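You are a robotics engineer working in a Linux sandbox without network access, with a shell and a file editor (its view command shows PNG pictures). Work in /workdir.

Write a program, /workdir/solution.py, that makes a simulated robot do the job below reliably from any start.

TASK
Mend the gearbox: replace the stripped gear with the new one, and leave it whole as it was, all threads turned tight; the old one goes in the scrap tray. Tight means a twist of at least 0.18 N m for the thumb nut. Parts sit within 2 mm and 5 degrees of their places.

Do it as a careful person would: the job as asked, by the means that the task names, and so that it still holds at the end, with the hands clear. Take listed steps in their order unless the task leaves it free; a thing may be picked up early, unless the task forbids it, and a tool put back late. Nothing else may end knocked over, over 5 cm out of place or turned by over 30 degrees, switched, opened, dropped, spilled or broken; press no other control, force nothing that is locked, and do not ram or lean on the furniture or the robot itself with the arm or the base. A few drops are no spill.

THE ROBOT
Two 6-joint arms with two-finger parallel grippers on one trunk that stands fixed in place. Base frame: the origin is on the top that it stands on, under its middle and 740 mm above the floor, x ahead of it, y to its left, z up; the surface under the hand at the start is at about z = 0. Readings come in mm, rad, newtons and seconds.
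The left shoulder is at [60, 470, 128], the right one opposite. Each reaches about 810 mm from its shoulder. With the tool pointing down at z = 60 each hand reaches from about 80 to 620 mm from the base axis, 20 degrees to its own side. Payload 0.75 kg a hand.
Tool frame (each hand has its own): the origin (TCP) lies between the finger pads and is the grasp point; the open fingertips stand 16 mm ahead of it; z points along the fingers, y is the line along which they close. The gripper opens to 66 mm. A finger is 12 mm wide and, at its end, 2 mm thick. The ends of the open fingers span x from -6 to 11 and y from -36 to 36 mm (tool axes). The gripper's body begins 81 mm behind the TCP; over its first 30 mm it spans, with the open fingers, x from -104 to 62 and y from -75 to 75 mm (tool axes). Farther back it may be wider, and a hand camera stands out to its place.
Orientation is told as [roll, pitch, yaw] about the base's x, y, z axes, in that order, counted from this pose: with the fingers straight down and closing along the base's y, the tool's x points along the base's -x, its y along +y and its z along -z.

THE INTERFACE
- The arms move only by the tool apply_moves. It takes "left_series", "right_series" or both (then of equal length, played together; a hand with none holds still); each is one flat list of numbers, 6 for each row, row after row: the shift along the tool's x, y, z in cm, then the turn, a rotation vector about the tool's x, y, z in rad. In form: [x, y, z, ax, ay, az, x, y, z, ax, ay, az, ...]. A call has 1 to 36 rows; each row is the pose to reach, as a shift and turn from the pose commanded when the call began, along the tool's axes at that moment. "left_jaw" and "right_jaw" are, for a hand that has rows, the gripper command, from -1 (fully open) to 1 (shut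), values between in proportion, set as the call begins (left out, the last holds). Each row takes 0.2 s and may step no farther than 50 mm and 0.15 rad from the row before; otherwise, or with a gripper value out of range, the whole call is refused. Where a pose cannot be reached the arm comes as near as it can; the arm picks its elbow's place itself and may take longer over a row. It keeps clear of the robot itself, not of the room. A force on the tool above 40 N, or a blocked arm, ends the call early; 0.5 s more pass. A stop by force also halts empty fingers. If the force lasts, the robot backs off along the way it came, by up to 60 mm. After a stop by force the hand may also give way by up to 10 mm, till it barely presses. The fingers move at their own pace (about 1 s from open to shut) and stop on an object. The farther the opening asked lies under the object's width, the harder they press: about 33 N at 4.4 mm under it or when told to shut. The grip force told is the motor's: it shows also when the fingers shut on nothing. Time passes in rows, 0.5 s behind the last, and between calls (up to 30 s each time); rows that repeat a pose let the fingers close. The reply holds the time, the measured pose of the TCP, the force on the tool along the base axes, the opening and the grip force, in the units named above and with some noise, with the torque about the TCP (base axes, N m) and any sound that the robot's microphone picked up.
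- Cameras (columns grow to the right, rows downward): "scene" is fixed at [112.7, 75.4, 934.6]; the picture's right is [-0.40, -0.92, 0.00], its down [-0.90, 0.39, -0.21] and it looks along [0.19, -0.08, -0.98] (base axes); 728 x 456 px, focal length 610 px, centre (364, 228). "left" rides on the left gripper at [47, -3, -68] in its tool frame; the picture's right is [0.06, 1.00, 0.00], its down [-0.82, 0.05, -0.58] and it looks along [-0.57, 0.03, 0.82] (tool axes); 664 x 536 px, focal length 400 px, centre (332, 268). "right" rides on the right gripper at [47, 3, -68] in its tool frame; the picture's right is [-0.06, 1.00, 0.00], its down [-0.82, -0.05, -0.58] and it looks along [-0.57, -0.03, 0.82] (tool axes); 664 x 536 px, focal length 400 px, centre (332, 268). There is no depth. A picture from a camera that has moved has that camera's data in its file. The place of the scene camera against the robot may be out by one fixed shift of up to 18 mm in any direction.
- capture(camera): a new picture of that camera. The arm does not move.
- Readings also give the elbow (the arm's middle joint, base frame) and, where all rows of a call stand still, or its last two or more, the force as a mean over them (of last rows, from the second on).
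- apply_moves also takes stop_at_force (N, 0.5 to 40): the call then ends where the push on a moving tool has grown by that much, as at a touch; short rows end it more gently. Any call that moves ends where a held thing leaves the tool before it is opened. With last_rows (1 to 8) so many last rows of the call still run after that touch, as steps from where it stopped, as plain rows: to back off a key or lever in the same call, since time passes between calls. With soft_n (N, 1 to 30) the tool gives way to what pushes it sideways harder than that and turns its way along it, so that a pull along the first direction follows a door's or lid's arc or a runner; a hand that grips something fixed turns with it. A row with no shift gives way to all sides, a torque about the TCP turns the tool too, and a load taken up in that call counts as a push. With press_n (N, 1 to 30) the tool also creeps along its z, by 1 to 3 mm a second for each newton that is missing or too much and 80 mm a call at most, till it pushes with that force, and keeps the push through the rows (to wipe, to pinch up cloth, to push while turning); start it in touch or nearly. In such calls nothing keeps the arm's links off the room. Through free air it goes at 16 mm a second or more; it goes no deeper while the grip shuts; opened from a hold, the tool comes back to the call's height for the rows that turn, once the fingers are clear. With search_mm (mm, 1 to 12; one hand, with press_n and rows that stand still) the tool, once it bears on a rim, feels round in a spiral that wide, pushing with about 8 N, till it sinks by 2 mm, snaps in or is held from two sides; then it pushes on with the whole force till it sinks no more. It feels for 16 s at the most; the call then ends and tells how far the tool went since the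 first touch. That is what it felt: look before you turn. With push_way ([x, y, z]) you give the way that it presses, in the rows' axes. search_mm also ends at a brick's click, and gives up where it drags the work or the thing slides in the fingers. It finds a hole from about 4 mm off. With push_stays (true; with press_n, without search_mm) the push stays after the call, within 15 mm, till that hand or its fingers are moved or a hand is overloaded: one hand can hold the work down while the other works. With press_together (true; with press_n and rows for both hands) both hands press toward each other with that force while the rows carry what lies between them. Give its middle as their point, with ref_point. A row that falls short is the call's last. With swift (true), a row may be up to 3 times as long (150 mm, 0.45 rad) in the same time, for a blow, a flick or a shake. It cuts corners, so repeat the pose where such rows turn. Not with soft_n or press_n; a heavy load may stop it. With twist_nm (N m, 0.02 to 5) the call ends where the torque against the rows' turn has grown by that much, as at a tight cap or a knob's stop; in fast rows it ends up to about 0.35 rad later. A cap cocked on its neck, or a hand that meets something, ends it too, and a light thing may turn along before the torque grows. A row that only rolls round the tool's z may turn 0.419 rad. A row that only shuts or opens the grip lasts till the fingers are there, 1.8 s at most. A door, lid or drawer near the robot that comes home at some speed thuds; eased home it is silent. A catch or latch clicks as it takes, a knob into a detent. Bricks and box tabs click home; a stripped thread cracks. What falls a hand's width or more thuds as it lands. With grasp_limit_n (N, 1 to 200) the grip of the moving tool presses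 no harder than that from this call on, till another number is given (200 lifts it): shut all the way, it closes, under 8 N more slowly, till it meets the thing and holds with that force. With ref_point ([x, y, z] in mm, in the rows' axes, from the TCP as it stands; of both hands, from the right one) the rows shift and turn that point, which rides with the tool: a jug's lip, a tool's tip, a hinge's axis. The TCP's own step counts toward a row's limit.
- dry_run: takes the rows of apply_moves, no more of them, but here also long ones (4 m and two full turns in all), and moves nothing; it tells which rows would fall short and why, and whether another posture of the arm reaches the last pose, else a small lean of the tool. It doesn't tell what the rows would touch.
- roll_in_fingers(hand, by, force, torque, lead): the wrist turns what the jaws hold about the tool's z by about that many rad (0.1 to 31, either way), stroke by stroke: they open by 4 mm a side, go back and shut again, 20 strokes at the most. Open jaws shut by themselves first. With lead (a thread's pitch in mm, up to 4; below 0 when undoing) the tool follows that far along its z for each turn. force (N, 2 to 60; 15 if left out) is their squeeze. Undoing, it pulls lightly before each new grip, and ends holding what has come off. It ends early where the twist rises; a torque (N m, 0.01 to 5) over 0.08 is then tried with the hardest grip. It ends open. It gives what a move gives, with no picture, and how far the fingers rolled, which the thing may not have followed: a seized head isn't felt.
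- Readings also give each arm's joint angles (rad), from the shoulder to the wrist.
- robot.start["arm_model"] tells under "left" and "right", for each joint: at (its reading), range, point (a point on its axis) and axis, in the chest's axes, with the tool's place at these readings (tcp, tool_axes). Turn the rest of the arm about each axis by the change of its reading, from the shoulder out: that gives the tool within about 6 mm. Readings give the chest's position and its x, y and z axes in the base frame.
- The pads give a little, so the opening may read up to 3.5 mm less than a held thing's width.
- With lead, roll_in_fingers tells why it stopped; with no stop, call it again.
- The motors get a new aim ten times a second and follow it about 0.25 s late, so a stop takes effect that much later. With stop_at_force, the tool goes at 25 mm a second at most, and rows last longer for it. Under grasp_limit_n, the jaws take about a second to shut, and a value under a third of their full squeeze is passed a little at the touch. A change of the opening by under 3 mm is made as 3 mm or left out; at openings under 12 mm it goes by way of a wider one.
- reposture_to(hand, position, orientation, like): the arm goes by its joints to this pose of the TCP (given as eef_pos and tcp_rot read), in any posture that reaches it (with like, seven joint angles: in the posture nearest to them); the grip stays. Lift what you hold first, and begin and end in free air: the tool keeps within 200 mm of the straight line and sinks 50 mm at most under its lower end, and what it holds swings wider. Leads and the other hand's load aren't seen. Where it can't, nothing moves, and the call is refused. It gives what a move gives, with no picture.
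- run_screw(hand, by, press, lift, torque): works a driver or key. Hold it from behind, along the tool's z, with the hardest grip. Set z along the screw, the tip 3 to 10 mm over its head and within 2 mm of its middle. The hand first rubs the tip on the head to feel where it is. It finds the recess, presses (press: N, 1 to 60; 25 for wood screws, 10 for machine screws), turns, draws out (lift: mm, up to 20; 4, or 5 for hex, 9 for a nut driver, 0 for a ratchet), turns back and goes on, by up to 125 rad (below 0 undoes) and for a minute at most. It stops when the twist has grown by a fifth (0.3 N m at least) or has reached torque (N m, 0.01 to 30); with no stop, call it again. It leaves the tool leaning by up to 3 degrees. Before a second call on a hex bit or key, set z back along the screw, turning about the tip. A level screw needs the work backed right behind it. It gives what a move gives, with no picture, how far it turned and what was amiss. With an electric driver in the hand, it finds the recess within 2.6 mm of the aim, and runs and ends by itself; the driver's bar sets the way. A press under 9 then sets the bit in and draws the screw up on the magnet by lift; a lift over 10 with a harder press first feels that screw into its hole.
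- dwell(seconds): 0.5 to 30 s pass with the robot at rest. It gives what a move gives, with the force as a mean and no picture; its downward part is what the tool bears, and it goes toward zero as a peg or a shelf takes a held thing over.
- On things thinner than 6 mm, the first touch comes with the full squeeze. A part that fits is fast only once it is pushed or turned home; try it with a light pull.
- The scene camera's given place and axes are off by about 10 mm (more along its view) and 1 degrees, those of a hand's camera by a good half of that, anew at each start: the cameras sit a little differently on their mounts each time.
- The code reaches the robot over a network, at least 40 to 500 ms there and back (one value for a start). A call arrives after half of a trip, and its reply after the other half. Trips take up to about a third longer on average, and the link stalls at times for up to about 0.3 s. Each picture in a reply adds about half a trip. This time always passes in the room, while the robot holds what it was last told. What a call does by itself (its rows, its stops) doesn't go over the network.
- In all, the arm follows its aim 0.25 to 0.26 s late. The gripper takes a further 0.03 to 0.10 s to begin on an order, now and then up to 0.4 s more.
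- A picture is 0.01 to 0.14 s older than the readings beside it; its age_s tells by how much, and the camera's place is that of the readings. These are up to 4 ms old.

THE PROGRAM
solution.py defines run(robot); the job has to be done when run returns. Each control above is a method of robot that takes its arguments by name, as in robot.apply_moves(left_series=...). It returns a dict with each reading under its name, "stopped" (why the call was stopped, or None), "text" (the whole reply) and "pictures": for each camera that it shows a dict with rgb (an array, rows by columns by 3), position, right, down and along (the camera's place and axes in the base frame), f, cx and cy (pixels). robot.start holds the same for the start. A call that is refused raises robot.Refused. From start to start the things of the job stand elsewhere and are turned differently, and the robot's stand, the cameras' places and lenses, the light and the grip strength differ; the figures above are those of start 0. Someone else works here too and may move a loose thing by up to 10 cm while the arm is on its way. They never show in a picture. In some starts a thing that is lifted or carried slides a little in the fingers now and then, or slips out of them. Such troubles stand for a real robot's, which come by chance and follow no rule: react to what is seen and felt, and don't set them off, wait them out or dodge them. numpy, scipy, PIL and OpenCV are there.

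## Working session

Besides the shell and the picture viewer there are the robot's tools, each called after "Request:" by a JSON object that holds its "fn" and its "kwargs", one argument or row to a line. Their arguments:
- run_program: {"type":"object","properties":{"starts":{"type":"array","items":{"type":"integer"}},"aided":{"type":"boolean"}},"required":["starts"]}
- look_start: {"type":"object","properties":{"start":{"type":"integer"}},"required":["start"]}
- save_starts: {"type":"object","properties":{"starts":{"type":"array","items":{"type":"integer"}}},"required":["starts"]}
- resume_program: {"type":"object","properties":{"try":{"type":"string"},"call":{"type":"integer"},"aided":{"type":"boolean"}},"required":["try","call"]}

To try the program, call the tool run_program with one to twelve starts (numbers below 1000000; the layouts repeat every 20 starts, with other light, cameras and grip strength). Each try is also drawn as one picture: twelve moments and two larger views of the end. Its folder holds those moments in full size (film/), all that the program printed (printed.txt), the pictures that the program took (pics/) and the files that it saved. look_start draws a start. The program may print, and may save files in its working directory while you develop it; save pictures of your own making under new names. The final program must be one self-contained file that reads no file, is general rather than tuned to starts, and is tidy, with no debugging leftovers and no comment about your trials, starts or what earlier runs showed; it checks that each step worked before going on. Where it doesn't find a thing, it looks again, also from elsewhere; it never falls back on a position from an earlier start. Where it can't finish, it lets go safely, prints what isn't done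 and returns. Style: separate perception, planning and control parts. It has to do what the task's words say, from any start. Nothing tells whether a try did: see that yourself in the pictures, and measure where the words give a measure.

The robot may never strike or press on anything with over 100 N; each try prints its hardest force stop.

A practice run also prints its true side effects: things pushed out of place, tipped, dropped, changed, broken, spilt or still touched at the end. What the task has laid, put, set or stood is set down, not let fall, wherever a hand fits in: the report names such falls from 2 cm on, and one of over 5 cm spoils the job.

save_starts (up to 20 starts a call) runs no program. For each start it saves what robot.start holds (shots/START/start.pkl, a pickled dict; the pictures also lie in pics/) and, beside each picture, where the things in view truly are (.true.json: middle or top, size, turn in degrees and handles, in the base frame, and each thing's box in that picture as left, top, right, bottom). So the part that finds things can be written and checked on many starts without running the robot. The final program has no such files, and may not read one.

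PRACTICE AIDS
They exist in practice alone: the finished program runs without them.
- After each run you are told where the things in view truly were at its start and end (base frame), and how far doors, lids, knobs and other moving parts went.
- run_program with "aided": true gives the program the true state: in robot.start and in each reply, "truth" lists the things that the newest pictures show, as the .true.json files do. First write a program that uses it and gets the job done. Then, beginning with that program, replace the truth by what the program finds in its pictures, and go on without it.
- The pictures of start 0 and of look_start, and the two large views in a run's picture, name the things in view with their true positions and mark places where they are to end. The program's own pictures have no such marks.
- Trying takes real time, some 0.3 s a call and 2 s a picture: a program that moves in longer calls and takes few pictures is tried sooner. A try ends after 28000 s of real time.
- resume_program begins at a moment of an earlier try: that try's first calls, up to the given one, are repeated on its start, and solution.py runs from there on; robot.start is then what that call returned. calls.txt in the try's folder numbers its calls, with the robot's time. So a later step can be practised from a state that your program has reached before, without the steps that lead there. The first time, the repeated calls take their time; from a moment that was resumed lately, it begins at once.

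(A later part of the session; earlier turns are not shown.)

Request:
{"fn": "run_program", "kwargs": {
  "starts": [412,413,414,415,416,417,418,419,400,401,402,403],
  "aided": true
}}

```text
start 412: the program ran to its end; ended at 541 s after 251 calls; force stops 0; side effects: gb nut on the floor; picture: runs/044_start412/film.png
truly, at the start (base frame, mm): gearbox housing middle [324.0, 47.0, 58.0], turned -84.0 degrees; new gear middle [313.0, 368.0, 20.0], turned -75.0 degrees; blue gear middle [307.0, 55.0, 65.0], turned -84.0 degrees; red gear middle [311.0, 16.0, 73.0], turned -84.0 degrees; bridge bar middle [307.0, 55.0, 89.0], turned -84.0 degrees; thumb nut middle [297.0, 149.0, 100.0], turned -84.0 degrees; thumb nut middle [317.0, -38.0, 100.0], turned -84.0 degrees; stripped gear middle [303.0, 94.0, 57.0], turned -84.0 degrees; scrap top [384.0, -170.0, 14.0], turned -87.0 degrees; scrap tray middle [384.0, -170.0, 23.0], turned -87.0 degrees; repair board middle [371.0, 97.0, 9.0], turned -87.0 degrees; gearbox leaflet middle [639.0, 118.0, 133.0], turned -90.0 degrees; duster middle [425.0, -421.0, 16.0], its own corners [[347.0, -471.0, 1.0], [319.0, -394.0, 10.0], [513.0, -411.0, 1.0], [427.0, -510.0, 4.0]], 30% lying open
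truly, at the end (base frame, mm): gearbox housing middle [324.0, 47.0, 58.0], turned -84.0 degrees; new gear middle [313.0, 368.0, 20.0], turned -75.0 degrees; blue gear middle [307.0, 55.0, 65.0], turned -84.0 degrees; red gear middle [311.0, 17.0, 73.0], turned -84.0 degrees; bridge bar middle [307.0, 55.0, 89.0], turned -84.0 degrees; thumb nut middle [333.0, 251.0, 17.0], turned -119.0 degrees; stripped gear middle [303.0, 94.0, 57.0], turned -84.0 degrees; scrap top [384.0, -170.0, 14.0], turned -87.0 degrees; duster middle [425.0, -421.0, 16.0], its own corners [[347.0, -471.0, 1.0], [319.0, -394.0, 10.0], [513.0, -411.0, 1.0], [427.0, -510.0, 4.0]], 30% lying open; scrap tray middle [384.0, -170.0, 23.0], turned -87.0 degrees; orange club t-shirt middle [400.0, 613.0, 39.0], its own corners (two of the hem, then the upper outer ends) [[404.0, 694.0, 6.0], [423.0, 618.0, 5.0], [301.0, 597.0, 5.0], [473.0, 674.0, 7.0]], the middle of its top edge [347.0, 521.0, 6.0], 17% lying open; laundry tub middle [390.0, 622.0, 45.0], turned -180.0 degrees; repair board middle [372.0, 97.0, 9.0], turned -87.0 degrees
Setback: the part slipped out of the fingers.
Setback: the right nut lies where no hand gets at it.
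Setback: the right nut lies where no hand gets at it.
Setback: the right nut lies where no hand gets at it.
Setback: the right nut lies where no hand gets at it.
Setback: the right nut lies where no hand gets at it.
Setback: the right nut lies where no hand gets at it.
Not done: take the right nut off
real 822 s

start 413: the program ran to its end; ended at 1700 s after 866 calls; force stops 0; side effects: none; picture: runs/044_start413/film.png
truly, at the start (base frame, mm): gearbox housing middle [303.0, 25.0, 58.0], turned -91.0 degrees; new gear middle [284.0, 361.0, 20.0], turned 14.0 degrees; blue gear middle [286.0, 35.0, 65.0], turned -91.0 degrees; red gear middle [286.0, -4.0, 73.0], turned -91.0 degrees; bridge bar middle [286.0, 35.0, 89.0], turned -91.0 degrees; thumb nut middle [287.0, 129.0, 100.0], turned -91.0 degrees; thumb nut middle [285.0, -59.0, 100.0], turned -91.0 degrees; stripped gear middle [287.0, 74.0, 57.0], turned -91.0 degrees; scrap top [331.0, -174.0, 14.0], turned -87.0 degrees; scrap tray middle [331.0, -174.0, 23.0], turned -87.0 degrees; repair board middle [316.0, 94.0, 9.0], turned -87.0 degrees; gearbox leaflet middle [606.0, 87.0, 133.0], turned -93.0 degrees; duster middle [375.0, -421.0, 16.0], its own corners [[297.0, -471.0, 1.0], [269.0, -394.0, 10.0], [463.0, -411.0, 1.0], [377.0, -510.0, 4.0]], 30% lying open
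truly, at the end (base frame, mm): gearbox housing middle [303.0, 25.0, 58.0], turned -91.0 degrees; new gear middle [287.0, 74.0, 57.0], turned -54.0 degrees; blue gear middle [287.0, 35.0, 65.0], turned -93.0 degrees; red gear middle [286.0, -4.0, 73.0], turned -94.0 degrees; bridge bar middle [287.0, 34.0, 89.0], turned -90.0 degrees; thumb nut middle [287.0, 129.0, 100.0], turned 116.0 degrees; thumb nut middle [286.0, -59.0, 100.0], turned 68.0 degrees; stripped gear middle [332.0, -174.0, 24.0], turned -115.0 degrees; scrap top [331.0, -174.0, 14.0], turned -87.0 degrees; duster middle [375.0, -421.0, 16.0], its own corners [[297.0, -471.0, 1.0], [269.0, -394.0, 10.0], [463.0, -411.0, 1.0], [377.0, -510.0, 4.0]], 30% lying open; scrap tray middle [331.0, -174.0, 23.0], turned -87.0 degrees; orange club t-shirt middle [350.0, 613.0, 39.0], its own corners (two of the hem, then the upper outer ends) [[354.0, 694.0, 6.0], [373.0, 618.0, 5.0], [251.0, 597.0, 5.0], [423.0, 674.0, 7.0]], the middle of its top edge [297.0, 521.0, 6.0], 17% lying open; laundry tub middle [340.0, 622.0, 45.0], turned -180.0 degrees; repair board middle [316.0, 94.0, 9.0], turned -87.0 degrees
Setback: the part slipped out of the fingers.
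Setback: the part slipped out of the fingers.
Setback: the part slipped out of the fingers.
The left nut is tight: it took 0.28 N m.
The right nut is tight: it took 0.28 N m.
real 2025 s

start 414: the program ran to its end; ended at 1749 s after 993 calls; force stops 0; side effects: none; picture: runs/044_start414/film.png
truly, at the start (base frame, mm): gearbox housing middle [334.0, 0.0, 58.0], turned -77.0 degrees; new gear middle [348.0, 266.0, 20.0], turned 136.0 degrees; blue gear middle [316.0, 6.0, 65.0], turned -77.0 degrees; red gear middle [325.0, -32.0, 73.0], turned -77.0 degrees; bridge bar middle [316.0, 6.0, 89.0], turned -77.0 degrees; thumb nut middle [295.0, 98.0, 100.0], turned -77.0 degrees; thumb nut middle [337.0, -86.0, 100.0], turned -77.0 degrees; stripped gear middle [307.0, 44.0, 57.0], turned -77.0 degrees; scrap top [373.0, -234.0, 14.0], turned -89.0 degrees; scrap tray middle [373.0, -234.0, 23.0], turned -89.0 degrees; repair board middle [368.0, 34.0, 9.0], turned -89.0 degrees; gearbox leaflet middle [643.0, 41.0, 133.0], turned -85.0 degrees; duster middle [424.0, -521.0, 16.0], its own corners [[346.0, -571.0, 1.0], [319.0, -495.0, 10.0], [513.0, -511.0, 1.0], [427.0, -610.0, 4.0]], 30% lying open; orange club t-shirt middle [400.0, 513.0, 39.0], its own corners (two of the hem, then the upper outer ends) [[405.0, 594.0, 6.0], [423.0, 518.0, 5.0], [302.0, 497.0, 5.0], [473.0, 574.0, 7.0]], the middle of its top edge [348.0, 421.0, 6.0], 17% lying open
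truly, at the end (base frame, mm): gearbox housing middle [334.0, 0.0, 58.0], turned -77.0 degrees; new gear middle [306.0, 44.0, 57.0], turned 105.0 degrees; blue gear middle [316.0, 6.0, 65.0], turned -80.0 degrees; red gear middle [324.0, -31.0, 73.0], turned -80.0 degrees; bridge bar middle [316.0, 6.0, 89.0], turned -77.0 degrees; thumb nut middle [294.0, 98.0, 100.0], turned -53.0 degrees; thumb nut middle [337.0, -85.0, 100.0], turned -83.0 degrees; stripped gear middle [374.0, -232.0, 24.0], turned -117.0 degrees; scrap top [373.0, -234.0, 14.0], turned -89.0 degrees; orange club t-shirt middle [400.0, 513.0, 39.0], its own corners (two of the hem, then the upper outer ends) [[405.0, 594.0, 6.0], [423.0, 518.0, 5.0], [302.0, 497.0, 5.0], [473.0, 574.0, 7.0]], the middle of its top edge [348.0, 421.0, 6.0], 17% lying open; scrap tray middle [373.0, -234.0, 23.0], turned -89.0 degrees; laundry tub middle [390.0, 522.0, 45.0], turned 180.0 degrees; duster middle [424.0, -521.0, 16.0], its own corners [[346.0, -571.0, 1.0], [319.0, -495.0, 10.0], [513.0, -511.0, 1.0], [427.0, -610.0, 4.0]], 30% lying open; repair board middle [368.0, 34.0, 9.0], turned -89.0 degrees
Setback: the part slipped out of the fingers.
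Setback: the part slipped out of the fingers.
Setback: the part slipped out of the fingers.
Setback: the part slipped out of the fingers.
Setback: the part slipped out of the fingers.
The left nut is tight: it took 0.28 N m.
The right nut is tight: it took 0.28 N m.
real 2106 s

start 415: the program ran to its end; ended at 653 s after 339 calls; force stops 0; side effects: none; picture: runs/044_start415/film.png
truly, at the start (base frame, mm): gearbox housing middle [395.0, -9.0, 58.0], turned -117.0 degrees; new gear middle [336.0, 261.0, 20.0], turned 65.0 degrees; blue gear middle [385.0, 8.0, 65.0], turned -117.0 degrees; red gear middle [367.0, -27.0, 73.0], turned -117.0 degrees; bridge bar middle [385.0, 8.0, 89.0], turned -117.0 degrees; thumb nut middle [427.0, 92.0, 100.0], turned -117.0 degrees; thumb nut middle [342.0, -76.0, 100.0], turned -117.0 degrees; stripped gear middle [402.0, 42.0, 57.0], turned -117.0 degrees; scrap top [369.0, -223.0, 14.0], turned -89.0 degrees; scrap tray middle [369.0, -223.0, 23.0], turned -89.0 degrees; repair board middle [365.0, 45.0, 9.0], turned -89.0 degrees; gearbox leaflet middle [655.0, 61.0, 133.0], turned -87.0 degrees; duster middle [424.0, -471.0, 16.0], its own corners [[346.0, -521.0, 1.0], [319.0, -445.0, 10.0], [513.0, -461.0, 1.0], [427.0, -560.0, 4.0]], 30% lying open
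truly, at the end (base frame, mm): gearbox housing middle [394.0, -7.0, 58.0], turned -116.0 degrees; new gear middle [336.0, 261.0, 20.0], turned 65.0 degrees; blue gear middle [384.0, 9.0, 65.0], turned -116.0 degrees; red gear middle [367.0, -26.0, 73.0], turned -116.0 degrees; bridge bar middle [384.0, 9.0, 89.0], turned -116.0 degrees; thumb nut middle [387.0, 195.0, 17.0], turned -168.0 degrees; thumb nut middle [338.0, -154.0, 23.0], turned 63.0 degrees; stripped gear middle [401.0, 44.0, 57.0], turned -116.0 degrees; scrap top [370.0, -225.0, 14.0], turned -88.0 degrees; scrap tray middle [370.0, -225.0, 23.0], turned -88.0 degrees; duster middle [424.0, -471.0, 16.0], its own corners [[346.0, -521.0, 1.0], [319.0, -445.0, 10.0], [513.0, -461.0, 1.0], [427.0, -560.0, 4.0]], 30% lying open; orange club t-shirt middle [400.0, 563.0, 39.0], its own corners (two of the hem, then the upper outer ends) [[405.0, 644.0, 6.0], [423.0, 568.0, 5.0], [302.0, 547.0, 5.0], [473.0, 624.0, 7.0]], the middle of its top edge [348.0, 471.0, 6.0], 17% lying open; laundry tub middle [390.0, 572.0, 45.0], turned 180.0 degrees; repair board middle [365.0, 45.0, 9.0], turned -89.0 degrees
Setback: the part slipped out of the fingers.
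Setback: the part slipped out of the fingers.
Setback: the part slipped out of the fingers.
Setback: the part slipped out of the fingers.
Setback: the right nut lies where no hand gets at it.
Setback: the right nut lies where no hand gets at it.
Setback: the right nut lies where no hand gets at it.
Setback: the right nut lies where no hand gets at it.
Setback: the right nut lies where no hand gets at it.
Setback: the right nut lies where no hand gets at it.
Not done: take the right nut off
real 964 s

start 416: the program ran to its end; ended at 1272 s after 565 calls; force stops 0; side effects: none; picture: runs/044_start416/film.png
truly, at the start (base frame, mm): gearbox housing middle [380.0, 24.0, 58.0], turned -80.0 degrees; new gear middle [339.0, 280.0, 20.0], turned 79.0 degrees; blue gear middle [362.0, 31.0, 65.0], turned -80.0 degrees; red gear middle [369.0, -7.0, 73.0], turned -80.0 degrees; bridge bar middle [362.0, 31.0, 89.0], turned -80.0 degrees; thumb nut middle [346.0, 124.0, 100.0], turned -80.0 degrees; thumb nut middle [379.0, -61.0, 100.0], turned -80.0 degrees; stripped gear middle [356.0, 70.0, 57.0], turned -80.0 degrees; scrap top [384.0, -208.0, 14.0], turned -88.0 degrees; scrap tray middle [384.0, -208.0, 23.0], turned -88.0 degrees; repair board middle [375.0, 60.0, 9.0], turned -88.0 degrees; gearbox leaflet middle [643.0, 36.0, 133.0], turned -91.0 degrees; duster middle [425.0, -471.0, 16.0], its own corners [[347.0, -521.0, 1.0], [319.0, -444.0, 10.0], [513.0, -461.0, 1.0], [427.0, -560.0, 4.0]], 30% lying open
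truly, at the end (base frame, mm): gearbox housing middle [380.0, 25.0, 58.0], turned -80.0 degrees; new gear middle [224.0, 136.0, 18.0], turned 68.0 degrees; blue gear middle [381.0, 346.0, 20.0], turned -30.0 degrees; red gear middle [286.0, -162.0, 20.0], turned -131.0 degrees; bridge bar middle [271.0, 257.0, 14.0], turned -91.0 degrees; thumb nut middle [397.0, 216.0, 17.0], turned -119.0 degrees; thumb nut middle [274.0, -92.0, 17.0], turned -77.0 degrees; stripped gear middle [386.0, -207.0, 24.0], turned -116.0 degrees; scrap top [385.0, -208.0, 14.0], turned -88.0 degrees; duster middle [425.0, -471.0, 16.0], its own corners [[347.0, -521.0, 1.0], [319.0, -444.0, 10.0], [513.0, -461.0, 1.0], [427.0, -560.0, 4.0]], 30% lying open; orange club t-shirt middle [400.0, 563.0, 39.0], its own corners (two of the hem, then the upper outer ends) [[404.0, 644.0, 6.0], [423.0, 568.0, 5.0], [301.0, 547.0, 5.0], [473.0, 624.0, 7.0]], the middle of its top edge [347.0, 471.0, 6.0], 17% lying open; scrap tray middle [385.0, -208.0, 23.0], turned -88.0 degrees; laundry tub middle [390.0, 572.0, 45.0], turned -180.0 degrees; repair board middle [375.0, 60.0, 9.0], turned -88.0 degrees
Setback: the stripped gear is not where it was.
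Setback: the part slipped out of the fingers.
Setback: the part slipped out of the fingers.
Setback: the new gear is not where it was.
Setback: the new gear is not where it was.
Setback: the new gear is not where it was.
Setback: the new gear is not where it was.
Setback: the new gear is not where it was.
Not done: fit the new gear
real 1619 s

start 417: the program ran to its end; ended at 1235 s after 754 calls; force stops 0; side effects: none; picture: runs/044_start417/film.png
truly, at the start (base frame, mm): gearbox housing middle [351.0, 30.0, 58.0], turned -108.0 degrees; new gear middle [225.0, 221.0, 20.0], turned 151.0 degrees; blue gear middle [338.0, 45.0, 65.0], turned -108.0 degrees; red gear middle [326.0, 8.0, 73.0], turned -108.0 degrees; bridge bar middle [338.0, 45.0, 89.0], turned -108.0 degrees; thumb nut middle [367.0, 134.0, 100.0], turned -108.0 degrees; thumb nut middle [309.0, -44.0, 100.0], turned -108.0 degrees; stripped gear middle [350.0, 82.0, 57.0], turned -108.0 degrees; scrap top [377.0, -195.0, 14.0], turned -87.0 degrees; scrap tray middle [377.0, -195.0, 23.0], turned -87.0 degrees; repair board middle [361.0, 73.0, 9.0], turned -87.0 degrees; gearbox leaflet middle [651.0, 5.0, 133.0], turned -85.0 degrees; duster middle [424.0, -471.0, 16.0], its own corners [[346.0, -521.0, 1.0], [319.0, -445.0, 10.0], [513.0, -461.0, 1.0], [427.0, -560.0, 4.0]], 30% lying open
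truly, at the end (base frame, mm): gearbox housing middle [351.0, 30.0, 58.0], turned -108.0 degrees; new gear middle [350.0, 82.0, 57.0], turned 88.0 degrees; blue gear middle [338.0, 45.0, 65.0], turned -111.0 degrees; red gear middle [326.0, 8.0, 73.0], turned -111.0 degrees; bridge bar middle [338.0, 44.0, 89.0], turned -108.0 degrees; thumb nut middle [367.0, 134.0, 100.0], turned 134.0 degrees; thumb nut middle [309.0, -44.0, 100.0], turned -153.0 degrees; stripped gear middle [378.0, -195.0, 24.0], turned -115.0 degrees; scrap top [377.0, -195.0, 14.0], turned -87.0 degrees; duster middle [424.0, -471.0, 16.0], its own corners [[346.0, -521.0, 1.0], [319.0, -445.0, 10.0], [513.0, -461.0, 1.0], [427.0, -560.0, 4.0]], 30% lying open; orange club t-shirt middle [400.0, 563.0, 39.0], its own corners (two of the hem, then the upper outer ends) [[405.0, 644.0, 6.0], [423.0, 568.0, 5.0], [302.0, 547.0, 5.0], [473.0, 624.0, 7.0]], the middle of its top edge [348.0, 471.0, 6.0], 17% lying open; scrap tray middle [377.0, -195.0, 23.0], turned -87.0 degrees; laundry tub middle [390.0, 572.0, 45.0], turned 180.0 degrees; repair board middle [361.0, 73.0, 9.0], turned -87.0 degrees
The left nut is tight: it took 0.27 N m.
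The right nut is tight: it took 0.30 N m.
real 1594 s

start 418: the program ran to its end; ended at 1734 s after 853 calls; force stops 0; side effects: none; picture: runs/044_start418/film.png
truly, at the start (base frame, mm): gearbox housing middle [320.0, -91.0, 58.0], turned -99.0 degrees; new gear middle [255.0, 206.0, 23.0], turned -28.0 degrees; blue gear middle [305.0, -78.0, 65.0], turned -99.0 degrees; red gear middle [299.0, -117.0, 73.0], turned -99.0 degrees; bridge bar middle [305.0, -78.0, 89.0], turned -99.0 degrees; thumb nut middle [320.0, 15.0, 100.0], turned -99.0 degrees; thumb nut middle [291.0, -171.0, 100.0], turned -99.0 degrees; stripped gear middle [312.0, -40.0, 57.0], turned -99.0 degrees; scrap top [332.0, -291.0, 14.0], turned -89.0 degrees; repair board middle [328.0, -23.0, 9.0], turned -89.0 degrees; scrap tray middle [332.0, -291.0, 23.0], turned -89.0 degrees; gearbox leaflet middle [601.0, -87.0, 133.0], turned -92.0 degrees; duster middle [374.0, -571.0, 16.0], its own corners [[296.0, -621.0, 1.0], [269.0, -545.0, 10.0], [463.0, -561.0, 1.0], [377.0, -660.0, 4.0]], 30% lying open
truly, at the end (base frame, mm): gearbox housing middle [320.0, -91.0, 58.0], turned -99.0 degrees; new gear middle [312.0, -40.0, 57.0], turned -112.0 degrees; blue gear middle [306.0, -78.0, 65.0], turned 146.0 degrees; red gear middle [299.0, -117.0, 73.0], turned -102.0 degrees; bridge bar middle [305.0, -79.0, 89.0], turned -99.0 degrees; thumb nut middle [320.0, 14.0, 100.0], turned 167.0 degrees; thumb nut middle [290.0, -171.0, 100.0], turned -127.0 degrees; stripped gear middle [333.0, -290.0, 24.0], turned -157.0 degrees; scrap top [332.0, -291.0, 14.0], turned -89.0 degrees; orange club t-shirt middle [350.0, 463.0, 39.0], its own corners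 (two of the hem, then the upper outer ends) [[355.0, 544.0, 6.0], [373.0, 468.0, 5.0], [252.0, 447.0, 5.0], [423.0, 524.0, 7.0]], the middle of its top edge [298.0, 371.0, 6.0], 17% lying open; laundry tub middle [340.0, 472.0, 45.0], turned 180.0 degrees; scrap tray middle [332.0, -291.0, 23.0], turned -89.0 degrees; duster middle [374.0, -571.0, 16.0], its own corners [[296.0, -621.0, 1.0], [269.0, -545.0, 10.0], [463.0, -561.0, 1.0], [377.0, -660.0, 4.0]], 30% lying open
Setback: the part slipped out of the fingers.
Setback: the part slipped out of the fingers.
Setback: the part slipped out of the fingers.
The left nut is tight: it took 0.29 N m.
The right nut is tight: it took 0.28 N m.
real 2063 s

start 419: the program ran to its end; ended at 1734 s after 892 calls; force stops 0; side effects: none; picture: runs/044_start419/film.png
truly, at the start (base frame, mm): gearbox housing middle [379.0, 74.0, 58.0], turned -91.0 degrees; new gear middle [304.0, 260.0, 27.0], turned -88.0 degrees; blue gear middle [363.0, 84.0, 65.0], turned -91.0 degrees; red gear middle [362.0, 45.0, 73.0], turned -91.0 degrees; bridge bar middle [363.0, 84.0, 89.0], turned -91.0 degrees; thumb nut middle [366.0, 178.0, 100.0], turned -91.0 degrees; thumb nut middle [361.0, -10.0, 100.0], turned -91.0 degrees; stripped gear middle [364.0, 123.0, 57.0], turned -91.0 degrees; scrap top [380.0, -196.0, 14.0], turned -88.0 degrees; scrap tray middle [380.0, -196.0, 23.0], turned -88.0 degrees; repair board middle [371.0, 72.0, 9.0], turned -88.0 degrees; gearbox leaflet middle [646.0, 90.0, 133.0], turned -89.0 degrees; duster middle [424.0, -421.0, 16.0], its own corners [[346.0, -471.0, 1.0], [319.0, -395.0, 10.0], [513.0, -411.0, 1.0], [427.0, -510.0, 4.0]], 30% lying open; orange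 club t-shirt middle [400.0, 613.0, 39.0], its own corners (two of the hem, then the upper outer ends) [[405.0, 694.0, 6.0], [423.0, 618.0, 5.0], [302.0, 597.0, 5.0], [473.0, 674.0, 7.0]], the middle of its top edge [348.0, 521.0, 6.0], 17% lying open
truly, at the end (base frame, mm): gearbox housing middle [380.0, 74.0, 58.0], turned -92.0 degrees; new gear middle [364.0, 124.0, 57.0], turned 158.0 degrees; blue gear middle [363.0, 85.0, 65.0], turned -95.0 degrees; red gear middle [363.0, 45.0, 73.0], turned -95.0 degrees; bridge bar middle [364.0, 84.0, 89.0], turned -92.0 degrees; thumb nut middle [366.0, 178.0, 100.0], turned -112.0 degrees; thumb nut middle [361.0, -10.0, 100.0], turned -108.0 degrees; stripped gear middle [383.0, -196.0, 24.0], turned -84.0 degrees; scrap top [381.0, -196.0, 14.0], turned -88.0 degrees; duster middle [424.0, -421.0, 16.0], its own corners [[346.0, -471.0, 1.0], [319.0, -395.0, 10.0], [513.0, -411.0, 1.0], [427.0, -510.0, 4.0]], 30% lying open; scrap tray middle [381.0, -196.0, 23.0], turned -88.0 degrees; orange club t-shirt middle [400.0, 613.0, 39.0], its own corners (two of the hem, then the upper outer ends) [[405.0, 694.0, 6.0], [423.0, 618.0, 5.0], [302.0, 597.0, 5.0], [473.0, 674.0, 7.0]], the middle of its top edge [348.0, 521.0, 6.0], 17% lying open; laundry tub middle [390.0, 622.0, 45.0], turned 180.0 degrees; repair board middle [371.0, 72.0, 9.0], turned -88.0 degrees
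Setback: the part slipped out of the fingers.
Setback: the left nut is not where it was.
Setback: the left nut is not where it was.
Setback: the part slipped out of the fingers.
Setback: the part slipped out of the fingers.
The left nut is tight: it took 0.31 N m.
The right nut is tight: it took 0.30 N m.
real 2041 s

start 400: the program ran to its end; ended at 1807 s after 866 calls; force stops 0; side effects: none; picture: runs/044_start400/film.png
truly, at the start (base frame, mm): gearbox housing middle [326.0, 35.0, 58.0], turned -100.0 degrees; new gear middle [167.0, 261.0, 16.0], turned -119.0 degrees; blue gear middle [312.0, 48.0, 65.0], turned -100.0 degrees; red gear middle [305.0, 10.0, 73.0], turned -100.0 degrees; bridge bar middle [312.0, 48.0, 89.0], turned -100.0 degrees; thumb nut middle [328.0, 141.0, 100.0], turned -100.0 degrees; thumb nut middle [296.0, -45.0, 100.0], turned -100.0 degrees; stripped gear middle [318.0, 87.0, 57.0], turned -100.0 degrees; scrap top [324.0, -167.0, 14.0], turned -90.0 degrees; repair board middle [325.0, 101.0, 9.0], turned -90.0 degrees; scrap tray middle [324.0, -167.0, 23.0], turned -90.0 degrees; gearbox leaflet middle [581.0, 71.0, 133.0], turned -89.0 degrees; duster middle [375.0, -421.0, 16.0], its own corners [[297.0, -471.0, 1.0], [269.0, -394.0, 10.0], [463.0, -411.0, 1.0], [377.0, -510.0, 4.0]], 30% lying open
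truly, at the end (base frame, mm): gearbox housing middle [326.0, 36.0, 58.0], turned -100.0 degrees; new gear middle [318.0, 86.0, 57.0], turned -129.0 degrees; blue gear middle [312.0, 48.0, 65.0], turned -103.0 degrees; red gear middle [305.0, 10.0, 73.0], turned -102.0 degrees; bridge bar middle [312.0, 49.0, 89.0], turned -100.0 degrees; thumb nut middle [327.0, 141.0, 100.0], turned 164.0 degrees; thumb nut middle [296.0, -44.0, 100.0], turned -77.0 degrees; stripped gear middle [327.0, -167.0, 24.0], turned -111.0 degrees; scrap top [324.0, -167.0, 14.0], turned -90.0 degrees; duster middle [375.0, -421.0, 16.0], its own corners [[297.0, -471.0, 1.0], [269.0, -394.0, 10.0], [463.0, -411.0, 1.0], [377.0, -510.0, 4.0]], 30% lying open; scrap tray middle [324.0, -167.0, 23.0], turned -90.0 degrees; orange club t-shirt middle [350.0, 613.0, 39.0], its own corners (two of the hem, then the upper outer ends) [[354.0, 694.0, 6.0], [373.0, 618.0, 5.0], [251.0, 597.0, 5.0], [423.0, 674.0, 7.0]], the middle of its top edge [297.0, 521.0, 6.0], 17% lying open; laundry tub middle [340.0, 622.0, 45.0], turned -180.0 degrees; repair board middle [325.0, 101.0, 9.0], turned -90.0 degrees
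Setback: the part slipped out of the fingers.
Setback: the part slipped out of the fingers.
Setback: the right nut is not where it was.
Setback: the part slipped out of the fingers.
The left nut is tight: it took 0.30 N m.
The right nut is tight: it took 0.30 N m.
real 2112 s

start 401: the program ran to its end; ended at 1463 s after 848 calls; force stops 0; side effects: none; picture: runs/044_start401/film.png
truly, at the start (base frame, mm): gearbox housing middle [319.0, 55.0, 58.0], turned -81.0 degrees; new gear middle [339.0, 263.0, 20.0], turned -61.0 degrees; blue gear middle [301.0, 63.0, 65.0], turned -81.0 degrees; red gear middle [307.0, 24.0, 73.0], turned -81.0 degrees; bridge bar middle [301.0, 63.0, 89.0], turned -81.0 degrees; thumb nut middle [285.0, 155.0, 100.0], turned -81.0 degrees; thumb nut middle [316.0, -30.0, 100.0], turned -81.0 degrees; stripped gear middle [294.0, 101.0, 57.0], turned -81.0 degrees; scrap top [368.0, -200.0, 14.0], turned -88.0 degrees; repair board middle [360.0, 68.0, 9.0], turned -88.0 degrees; scrap tray middle [368.0, -200.0, 23.0], turned -88.0 degrees; gearbox leaflet middle [647.0, 22.0, 133.0], turned -83.0 degrees
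truly, at the end (base frame, mm): gearbox housing middle [319.0, 56.0, 58.0], turned -81.0 degrees; new gear middle [294.0, 101.0, 57.0], turned -97.0 degrees; blue gear middle [301.0, 63.0, 65.0], turned -124.0 degrees; red gear middle [307.0, 25.0, 73.0], turned -93.0 degrees; bridge bar middle [301.0, 62.0, 89.0], turned -81.0 degrees; thumb nut middle [286.0, 156.0, 100.0], turned 168.0 degrees; thumb nut middle [316.0, -30.0, 100.0], turned -1.0 degrees; stripped gear middle [370.0, -200.0, 24.0], turned -119.0 degrees; scrap top [368.0, -200.0, 14.0], turned -88.0 degrees; duster middle [425.0, -471.0, 16.0], its own corners [[347.0, -521.0, 1.0], [319.0, -444.0, 10.0], [513.0, -461.0, 1.0], [427.0, -560.0, 4.0]], 30% lying open; scrap tray middle [368.0, -200.0, 23.0], turned -88.0 degrees; orange club t-shirt middle [400.0, 563.0, 39.0], its own corners (two of the hem, then the upper outer ends) [[404.0, 644.0, 6.0], [423.0, 568.0, 5.0], [301.0, 547.0, 5.0], [473.0, 624.0, 7.0]], the middle of its top edge [347.0, 471.0, 6.0], 17% lying open; laundry tub middle [390.0, 572.0, 45.0], turned -180.0 degrees; repair board middle [360.0, 68.0, 9.0], turned -88.0 degrees
Setback: the part slipped out of the fingers.
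Setback: the part slipped out of the fingers.
Setback: the part slipped out of the fingers.
The left nut is tight: it took 0.34 N m.
Setback: the right nut has been moved.
The right nut is tight: it took 0.28 N m.
real 1848 s

start 402: the program ran to its end; ended at 1587 s after 811 calls; force stops 0; side effects: none; picture: runs/044_start402/film.png
truly, at the start (base frame, mm): gearbox housing middle [324.0, 82.0, 58.0], turned -96.0 degrees; new gear middle [309.0, 336.0, 20.0], turned 76.0 degrees; blue gear middle [309.0, 94.0, 65.0], turned -96.0 degrees; red gear middle [305.0, 55.0, 73.0], turned -96.0 degrees; bridge bar middle [309.0, 94.0, 89.0], turned -96.0 degrees; thumb nut middle [319.0, 187.0, 100.0], turned -96.0 degrees; thumb nut middle [299.0, 0.0, 100.0], turned -96.0 degrees; stripped gear middle [313.0, 132.0, 57.0], turned -96.0 degrees; scrap top [325.0, -168.0, 14.0], turned -90.0 degrees; scrap tray middle [325.0, -168.0, 23.0], turned -90.0 degrees; repair board middle [325.0, 100.0, 9.0], turned -90.0 degrees; gearbox leaflet middle [589.0, 150.0, 133.0], turned -89.0 degrees; duster middle [375.0, -421.0, 16.0], its own corners [[297.0, -471.0, 1.0], [269.0, -394.0, 10.0], [463.0, -411.0, 1.0], [377.0, -510.0, 4.0]], 30% lying open
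truly, at the end (base frame, mm): gearbox housing middle [325.0, 81.0, 58.0], turned -96.0 degrees; new gear middle [314.0, 132.0, 57.0], turned 3.0 degrees; blue gear middle [309.0, 93.0, 65.0], turned -158.0 degrees; red gear middle [305.0, 55.0, 73.0], turned -90.0 degrees; bridge bar middle [310.0, 93.0, 89.0], turned -96.0 degrees; thumb nut middle [319.0, 187.0, 100.0], turned 121.0 degrees; thumb nut middle [299.0, 0.0, 100.0], turned 167.0 degrees; stripped gear middle [326.0, -168.0, 24.0], turned -106.0 degrees; scrap top [325.0, -168.0, 14.0], turned -90.0 degrees; duster middle [375.0, -421.0, 16.0], its own corners [[297.0, -471.0, 1.0], [269.0, -394.0, 10.0], [463.0, -411.0, 1.0], [377.0, -510.0, 4.0]], 30% lying open; scrap tray middle [325.0, -168.0, 23.0], turned -90.0 degrees; laundry tub middle [340.0, 622.0, 45.0], turned -180.0 degrees; repair board middle [325.0, 100.0, 9.0], turned -90.0 degrees; gearbox leaflet middle [589.0, 150.0, 133.0], turned -89.0 degrees
Setback: the part slipped out of the fingers.
Setback: the part slipped out of the fingers.
Setback: the part slipped out of the fingers.
The left nut is tight: it took 0.31 N m.
The right nut is tight: it took 0.27 N m.
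real 1906 s

start 403: the program ran to its end; ended at 1937 s after 934 calls; force stops 0; side effects: none; picture: runs/044_start403/film.png
truly, at the start (base frame, mm): gearbox housing middle [342.0, 50.0, 58.0], turned -95.0 degrees; new gear middle [215.0, 221.0, 16.0], turned 95.0 degrees; blue gear middle [326.0, 61.0, 65.0], turned -95.0 degrees; red gear middle [323.0, 22.0, 73.0], turned -95.0 degrees; bridge bar middle [326.0, 61.0, 89.0], turned -95.0 degrees; thumb nut middle [334.0, 155.0, 100.0], turned -95.0 degrees; thumb nut middle [319.0, -33.0, 100.0], turned -95.0 degrees; stripped gear middle [329.0, 100.0, 57.0], turned -95.0 degrees; scrap top [375.0, -218.0, 14.0], turned -90.0 degrees; scrap tray middle [375.0, -218.0, 23.0], turned -90.0 degrees; repair board middle [375.0, 50.0, 9.0], turned -90.0 degrees; gearbox leaflet middle [658.0, 15.0, 133.0], turned -87.0 degrees; duster middle [425.0, -471.0, 16.0], its own corners [[347.0, -521.0, 1.0], [319.0, -444.0, 10.0], [513.0, -461.0, 1.0], [427.0, -560.0, 4.0]], 30% lying open
truly, at the end (base frame, mm): gearbox housing middle [341.0, 50.0, 58.0], turned -94.0 degrees; new gear middle [328.0, 100.0, 57.0], turned 70.0 degrees; blue gear middle [326.0, 61.0, 65.0], turned -70.0 degrees; red gear middle [323.0, 22.0, 73.0], turned -87.0 degrees; bridge bar middle [325.0, 62.0, 89.0], turned -94.0 degrees; thumb nut middle [332.0, 155.0, 100.0], turned 113.0 degrees; thumb nut middle [319.0, -33.0, 100.0], turned -133.0 degrees; stripped gear middle [376.0, -217.0, 24.0], turned -84.0 degrees; scrap top [375.0, -218.0, 14.0], turned -90.0 degrees; duster middle [425.0, -471.0, 16.0], its own corners [[347.0, -521.0, 1.0], [319.0, -444.0, 10.0], [513.0, -461.0, 1.0],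 [427.0, -560.0, 4.0]], 30% lying open; scrap tray middle [375.0, -218.0, 23.0], turned -90.0 degrees; orange club t-shirt middle [400.0, 563.0, 39.0], its own corners (two of the hem, then the upper outer ends) [[404.0, 644.0, 6.0], [423.0, 568.0, 5.0], [301.0, 547.0, 5.0], [473.0, 624.0, 7.0]], the middle of its top edge [347.0, 471.0, 6.0], 17% lying open; laundry tub middle [390.0, 572.0, 45.0], turned -180.0 degrees; repair board middle [375.0, 50.0, 9.0], turned -90.0 degrees
Setback: the part slipped out of the fingers.
Setback: the part slipped out of the fingers.
Setback: the part slipped out of the fingers.
Setback: the blue gear has been moved.
Setback: the part slipped out of the fingers.
The left nut is tight: it took 0.29 N m.
The right nut is tight: it took 0.28 N m.
real 2206 s
```

```bash
cd /workdir
grep -E "DROP|FOUND|!!|choose_res" runs/044_start415/trace.txt | cut -c1-170 | head -24; echo; grep -E "DROP|FOUND|!!|choose_res" runs/044_start416/trace.txt | cut -c1-170; tail -32 runs/044_start416/trace.txt | cut -c1-190
```

```text
#122 t239 !! pick_up the part slipped out of the fingers
#138 t285 FOUND left nut [-94.   0. 100.] 0 seated TRUE [-89.  -2. 106.] 0
#154 t313 !! unscrew the part slipped out of the fingers
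#176 t348 !! unscrew the part slipped out of the fingers
#316 t570 !! lay_aside the part slipped out of the fingers
#332 t612 FOUND right nut [167.  30.  23.] 91  TRUE [172.  25.  23.] 90
#332 t612 !! choose_rescue the right nut lies where no hand gets at it
#333 t625 !! choose_rescue the right nut lies where no hand gets at it
#334 t630 !! choose_rescue the right nut lies where no hand gets at it
#335 t634 !! choose_rescue the right nut lies where no hand gets at it
#336 t638 !! choose_rescue the right nut lies where no hand gets at it
#337 t642 !! choose_rescue the right nut lies where no hand gets at it

#348 t655 !! pick_up the stripped gear is not where it was
#363 t697 FOUND stripped gear [  67. -236.   11.] 0  TRUE [  65. -235.   10.] 0
#402 t783 DROP new gear from [-249.   21.   45.]
#402 t783 !! pick_up the part slipped out of the fingers
#418 t827 FOUND new gear [-249.   21.   22.] 0  TRUE [-255.   19.   20.] 0
#418 t827   choose_rescue new gear = left [ 0.  0. 24.]
#456 t910 DROP new gear from [-58.  -9. 124.]
#456 t910 !! fit_on the part slipped out of the fingers
#471 t953 FOUND new gear [-134.  224.    4.] 76  TRUE [-132. -118.   18.] 16
#471 t953   choose_rescue new gear = left [3. 0. 9.]
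#476 t976 !! pick_up the new gear is not where it was
#491 t1022 FOUND new gear [-105.  207.   -8.] 106  TRUE [-132. -118.   18.] 16
#491 t1022   choose_rescue new gear = left [-3.  0.  9.]
#496 t1046 !! pick_up the new gear is not where it was
#511 t1090 FOUND new gear [-141.  241.    3.] 84  TRUE [-132. -118.   18.] 16
#511 t1090   choose_rescue new gear = left [3. 0. 9.]
#514 t1110 !! pick_up the new gear is not where it was
#529 t1151 FOUND new gear [-140.  226.  -10.] 103  TRUE [-132. -118.   18.] 16
#529 t1151   choose_rescue new gear = left [-3.  0.  9.]
#534 t1167 !! pick_up the new gear is not where it was
#557 t1236 FOUND new gear [-79. 209.   3.] 109  TRUE [-132. -118.   18.] 16
#557 t1236   choose_rescue new gear = left [-3.  0.  9.]
#562 t1260 !! pick_up the new gear is not where it was
#514 t1110 > recover
#516 t1115 > find new gear
#523 t1132 > examine new gear [566.8 205.    2.3]
#529 t1151   rate_part  new gear [571.3 200.9  -7.5]  = -0.99 [569.3 201.1  -7.4] [0.30 n264 c6 d(0.6 0.1 2.0|-2.5 2.4)]
#529 t1151   rate_part  new gear [571.3 200.9  -7.5]  = 0.98 [574.3 200.8  -6.8] [0.99 n240 c20 d(0.0 0.0 -3.1|0.0 -6.7)]
#529 t1151   rate_part  new gear [571.3 200.9  -7.5]  = 1.00 [571.2 200.9  -7.5] [1.00 n264 c0 d(0.0 0.0 0.1|-0.0 0.6)]
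#529 t1151   see_astray  new gear [568.9 205.4  -9.2] = True
#529 t1151 FOUND new gear [-140.  226.  -10.] 103  TRUE [-132. -118.   18.] 16
#529 t1151   choose_rescue new gear = left [-3.  0.  9.]
#529 t1151 > pick_up new gear left [-3.  0.  9.]
#532 t1164   rate_part  new gear [571.3 200.9  -7.5]  = 0.97 [577.7 200.4  -5.9] [0.99 n240 c7 d(0.1 -0.2 -6.6|-0.1 -16.1)]
#534 t1167   rate_part  new gear [577.7 200.4  -5.9]  = -0.04 [581.9 201.7  -2.3] [0.64 n204 c14 d(1.2 1.6 -5.3|0.5 -19.2)]
#534 t1167 !! pick_up the new gear is not where it was
#534 t1167 > recover
#537 t1176 > find new gear
#544 t1193 > examine new gear [564.5 205.2   6. ]
#550 t1209   rate_part  new gear [563.7 206.7   5.4]  = -0.60 [561.3 205.    6. ] [0.44 n234 c20 d(1.1 1.8 -2.1|-2.4 -6.4)]
#550 t1209   rate_part  new gear [563.7 206.7   5.4]  = -0.16 [565.5 205.4   6.6] [0.59 n264 c5 d(0.9 1.2 2.1|0.5 2.6)]
#550 t1209   rate_part  new gear [563.7 206.7   5.4]  = 0.87 [563.7 206.7   5.3] [0.95 n264 c0 d(-0.0 0.0 -0.0|0.0 -0.0)]
#550 t1209   see_astray  new gear [567.7 205.8   9.8] = False
#550 t1209 > examine new gear [562.7 139.1   4.7]
#557 t1236   rate_part  new gear [565.3 138.2   6.5]  = -0.83 [566.8 137.5   7. ] [0.36 n264 c8 d(-0.1 -0.6 -1.6|-1.9 4.1)]
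#557 t1236   rate_part  new gear [565.3 138.2   6.5]  = 0.99 [566.  138.2   6.8] [1.00 n240 c8 d(-0.0 0.0 -0.8|-0.4 -4.9)]
#557 t1236   rate_part  new gear [565.3 138.2   6.5]  = 1.01 [565.2 138.2   6.5] [1.01 n264 c0 d(0.0 0.0 0.1|-0.4 0.2)]
#557 t1236   see_astray  new gear [563.7 142.9  10.1] = True
#557 t1236 FOUND new gear [-79. 209.   3.] 109  TRUE [-132. -118.   18.] 16
#557 t1236   choose_rescue new gear = left [-3.  0.  9.]
#557 t1236 > pick_up new gear left [-3.  0.  9.]
#560 t1256   rate_part  new gear [565.3 138.2   6.5]  = 1.00 [567.2 138.2   7.2] [1.00 n240 c4 d(-0.0 0.1 -2.1|-1.1 -15.0)]
#562 t1260   rate_part  new gear [567.2 138.2   7.2]  = -0.63 [565.1 136.5  10.2] [0.43 n230 c8 d(3.4 -2.2 0.0|2.1 -14.6)]
#562 t1260 !! pick_up the new gear is not where it was
#562 t1260 > recover
```

```bash
cd /workdir && cat > dev/ns.py <<'E'
import re,glob,sys
n=k=0
for f in sorted(glob.glob('/workdir/runs/03[06-9]_*/trace.txt')+glob.glob('/workdir/runs/04[24-9]_*/trace.txt')+glob.glob('/workdir/runs/05*/trace.txt')):
    L=open(f).read().split('\n'); n+=1; out=[]; part=None
    for i,l in enumerate(L):
        m=re.search(r'> (pick_up|unscrew|screw_down) (.*?)( left| right)?( \[|$)',l)
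        if m: part=m.group(2)
        if '!!' in l and 'slipped' in l and 'DROP' not in L[i-1]:
            nxt=next((x for x in L[i:] if 'FOUND' in x or 'see_astray' in x and 'True' in x or '> pick_up' in x or '> lay_aside' in x),'')
            out.append('%s/%s%s'%(part,l.split('!! ')[1].split()[0],re.sub(r' +',' ',nxt.split('TRUE')[1]) if 'TRUE' in nxt else ''))
    if out: k+=1; print(f.split('/')[-2][:3],f.split('/')[-2][-3:],'; '.join(out))
print(k,'of',n)
E
python3 dev/ns.py; sed -n '/#111 /,/#180 /p' runs/044_start415/trace.txt | cut -c1-170 | grep -v settle | head -60
```

```text
030 110 left nut/pick_up
030 111 left nut/lay_aside; bar/pick_up
036 173 right nut/pick_up
037 182 stripped gear/lay_aside
037 183 right nut/unscrew
037 187 left nut/unscrew
037 195 blue gear/recover [ 4. -2. 65.] 0
038 201 left nut/unscrew; left nut/unscrew
039 222 bar/lay_aside
039 238 bar/lay_aside; bar/pick_up
042 313 right nut/pick_up
044 403 left nut/unscrew
044 414 left nut/unscrew; left nut/pick_up
044 415 left nut/pick_up [-89. -2. 106.] 0; left nut/unscrew; left nut/unscrew; right nut/lay_aside
14 of 69
#111 t219   regrip left nut 2.90 = 5.40
#117 t229   see_gearbox  = True [0.96 n128 c0 d(-0.0 0.0 -0.1|0.0 -0.0)]
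#117 t229   rate_part  left nut [430.8  96.1  96. ]  = 0.79 [430.5  96.2  99. ] [0.94 n171 c1 d(0.1 -0.4 3.0|0.0 -0.1)]
#120 t234   regrip left nut 2.90 = 5.76
#122 t239 !! pick_up the part slipped out of the fingers
#122 t239 > recover
#125 t244 > find left nut
#127 t251   see_gearbox  = True [0.91 n344 c0 d(0.8 0.4 -0.0|0.0 0.0)]
#129 t256   see_gearbox  = True [0.91 n301 c1 d(0.1 -0.2 0.2|0.0 0.0)]
#132 t266   see_gearbox  = True [0.91 n483 c1 d(-0.6 0.2 -0.3|-0.0 0.1)]
#132 t266 > examine left nut [431.   95.6 107.8]
#134 t273   see_gearbox  = True [0.92 n466 c0 d(-0.2 -0.2 0.1|-0.0 0.0)]
#136 t279   see_gearbox  = True [0.91 n405 c1 d(0.1 0.2 0.2|0.0 -0.0)]
#138 t285   see_gearbox  = True [0.83 n200 c2 d(0.5 0.3 0.2|0.0 -0.1)]
#138 t285   rate_part  left nut [430.8  95.5  96. ]  = 0.86 [430.6  95.1  97.5] [0.96 n117 c1 d(0.5 -0.1 1.5|0.4 -0.1)]
#138 t285   rate_part  left nut [430.8  95.5  96. ]  = 0.94 [431.1  95.3  98.4] [0.98 n117 c1 d(0.0 0.3 2.4|0.1 -0.2)]
#138 t285   rate_part  left nut [430.8  95.5  96. ]  = 0.83 [430.9  95.5  98.8] [0.95 n117 c1 d(-0.0 0.1 2.8|0.4 0.3)]
#138 t285 FOUND left nut [-94.   0. 100.] 0 seated TRUE [-89.  -2. 106.] 0
#138 t285   choose_grasp left nut None 8.00 = left [ 0.   0.  19.5] None
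#138 t285 > pick_up left nut left [ 0.   0.  19.5]
#141 t294   see_gearbox  = True [0.93 n425 c2 d(-0.5 -0.6 -0.4|-0.1 0.1)]
#143 t296   see_gearbox  = True [0.93 n407 c1 d(-0.1 -0.0 -0.0|-0.0 0.1)]
#144 t298 > unscrew left nut
#147 t301   see_gearbox  = True [0.92 n123 c1 d(-0.5 -0.4 0.1|-0.0 -0.0)]
#147 t301   rate_part  left nut [430.7  96.4  96. ]  = 0.80 [430.7  96.3  99.1] [0.94 n172 c1 d(0.1 0.1 3.1|-0.0 -0.1)]
#153 t309   regrip left nut 2.90 = 5.94
#154 t313 !! unscrew the part slipped out of the fingers
#154 t313 > recover
#157 t317   choose_grasp left nut None 8.00 = left [ 0.   0.  19.5] None
#157 t317 > pick_up left nut left [ 0.   0.  19.5]
#160 t326   see_gearbox  = True [0.93 n427 c1 d(-0.2 0.5 -0.2|-0.0 0.1)]
#162 t329   see_gearbox  = True [0.93 n407 c1 d(0.1 -0.1 0.0|-0.0 0.0)]
#164 t333 > unscrew left nut
#167 t335   see_gearbox  = True [0.93 n121 c0 d(-0.3 -0.3 0.1|-0.0 -0.0)]
#167 t335   rate_part  left nut [431.3  96.3  96. ]  = 0.85 [431.2  96.2  99.1] [0.95 n172 c1 d(0.1 0.0 3.1|0.0 -0.1)]
#175 t346   regrip left nut 2.90 = 5.90
#176 t348 !! unscrew the part slipped out of the fingers
#176 t348 > recover
#179 t353   choose_grasp left nut None 8.00 = left [ 0.   0.  19.5] None
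#179 t353 > pick_up left nut left [ 0.   0.  19.5]
#181 t355   see_gearbox  = True [0.94 n422 c1 d(-0.3 -1.1 -0.2|-0.0 0.1)]
#183 t358   see_gearbox  = True [0.93 n410 c1 d(0.3 0.1 -0.1|-0.0 0.0)]
#185 t361 > unscrew left nut
#188 t364   see_gearbox  = True [0.94 n130 c0 d(-0.5 -0.5 0.0|-0.0 -0.0)]
#188 t364   rate_part  left nut [429.   97.7  96. ]  = 0.84 [428.9  97.6  99. ] [0.95 n172 c1 d(0.1 -0.0 3.0|-0.0 -0.1)]
#194 t372   regrip left nut 2.90 = 5.83
#200 t382   see_gearbox  = True [0.96 n137 c0 d(0.2 -0.3 0.1|-0.0 -0.0)]
#200 t382   rate_part  left nut [428.7  97.7  96. ]  = 0.84 [428.5  97.6  99. ] [0.95 n172 c1 d(0.2 -0.2 3.0|-0.0 0.0)]
#208 t393   regrip left nut 2.90 = 5.83
#211 t399   rate_part  left nut [427.5  99.4 119.8]  = 0.89 [427.6  99.2 119.8] [0.97 n123 c0 d(0.1 0.1 -0.0|0.0 -0.0)]
#211 t399 > lay_aside left nut
#211 t399   choose_spot left left nut [ 0.4  0.1 19.3] [427.6  99.2 119.8] None = [391. 198.  10.] [391.4 198.   29.3]
#214 t408   rate_part  left nut [391.6 198.6  34.1]  = 0.96 [391.6 198.5  34.1] [0.99 n120 c0 d(-0.1 -0.0 -0.0|0.1 0.3)]
#215 t412 > let_go left nut
#219 t416   rate_part  left nut [391.3 198.4   9.9]  = 0.91 [390.3 198.5  10.6] [0.97 n172 c0 d(0.6 0.8 0.7|-0.0 0.0)]
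#220 t417 == STEP 2 take_out right nut CK
#220 t417   choose_grasp right nut None 8.00 = right [ 0.   0.  19.5] None
#220 t417 > pick_up right nut right [ 0.   0.  19.5]
#224 t426   see_gearbox  = True [0.92 n432 c1 d(0.3 -0.3 -0.3|-0.0 -0.0)]
#226 t428   see_gearbox  = True [0.91 n412 c2 d(-0.1 0.3 -0.2|0.0 -0.1)]
```

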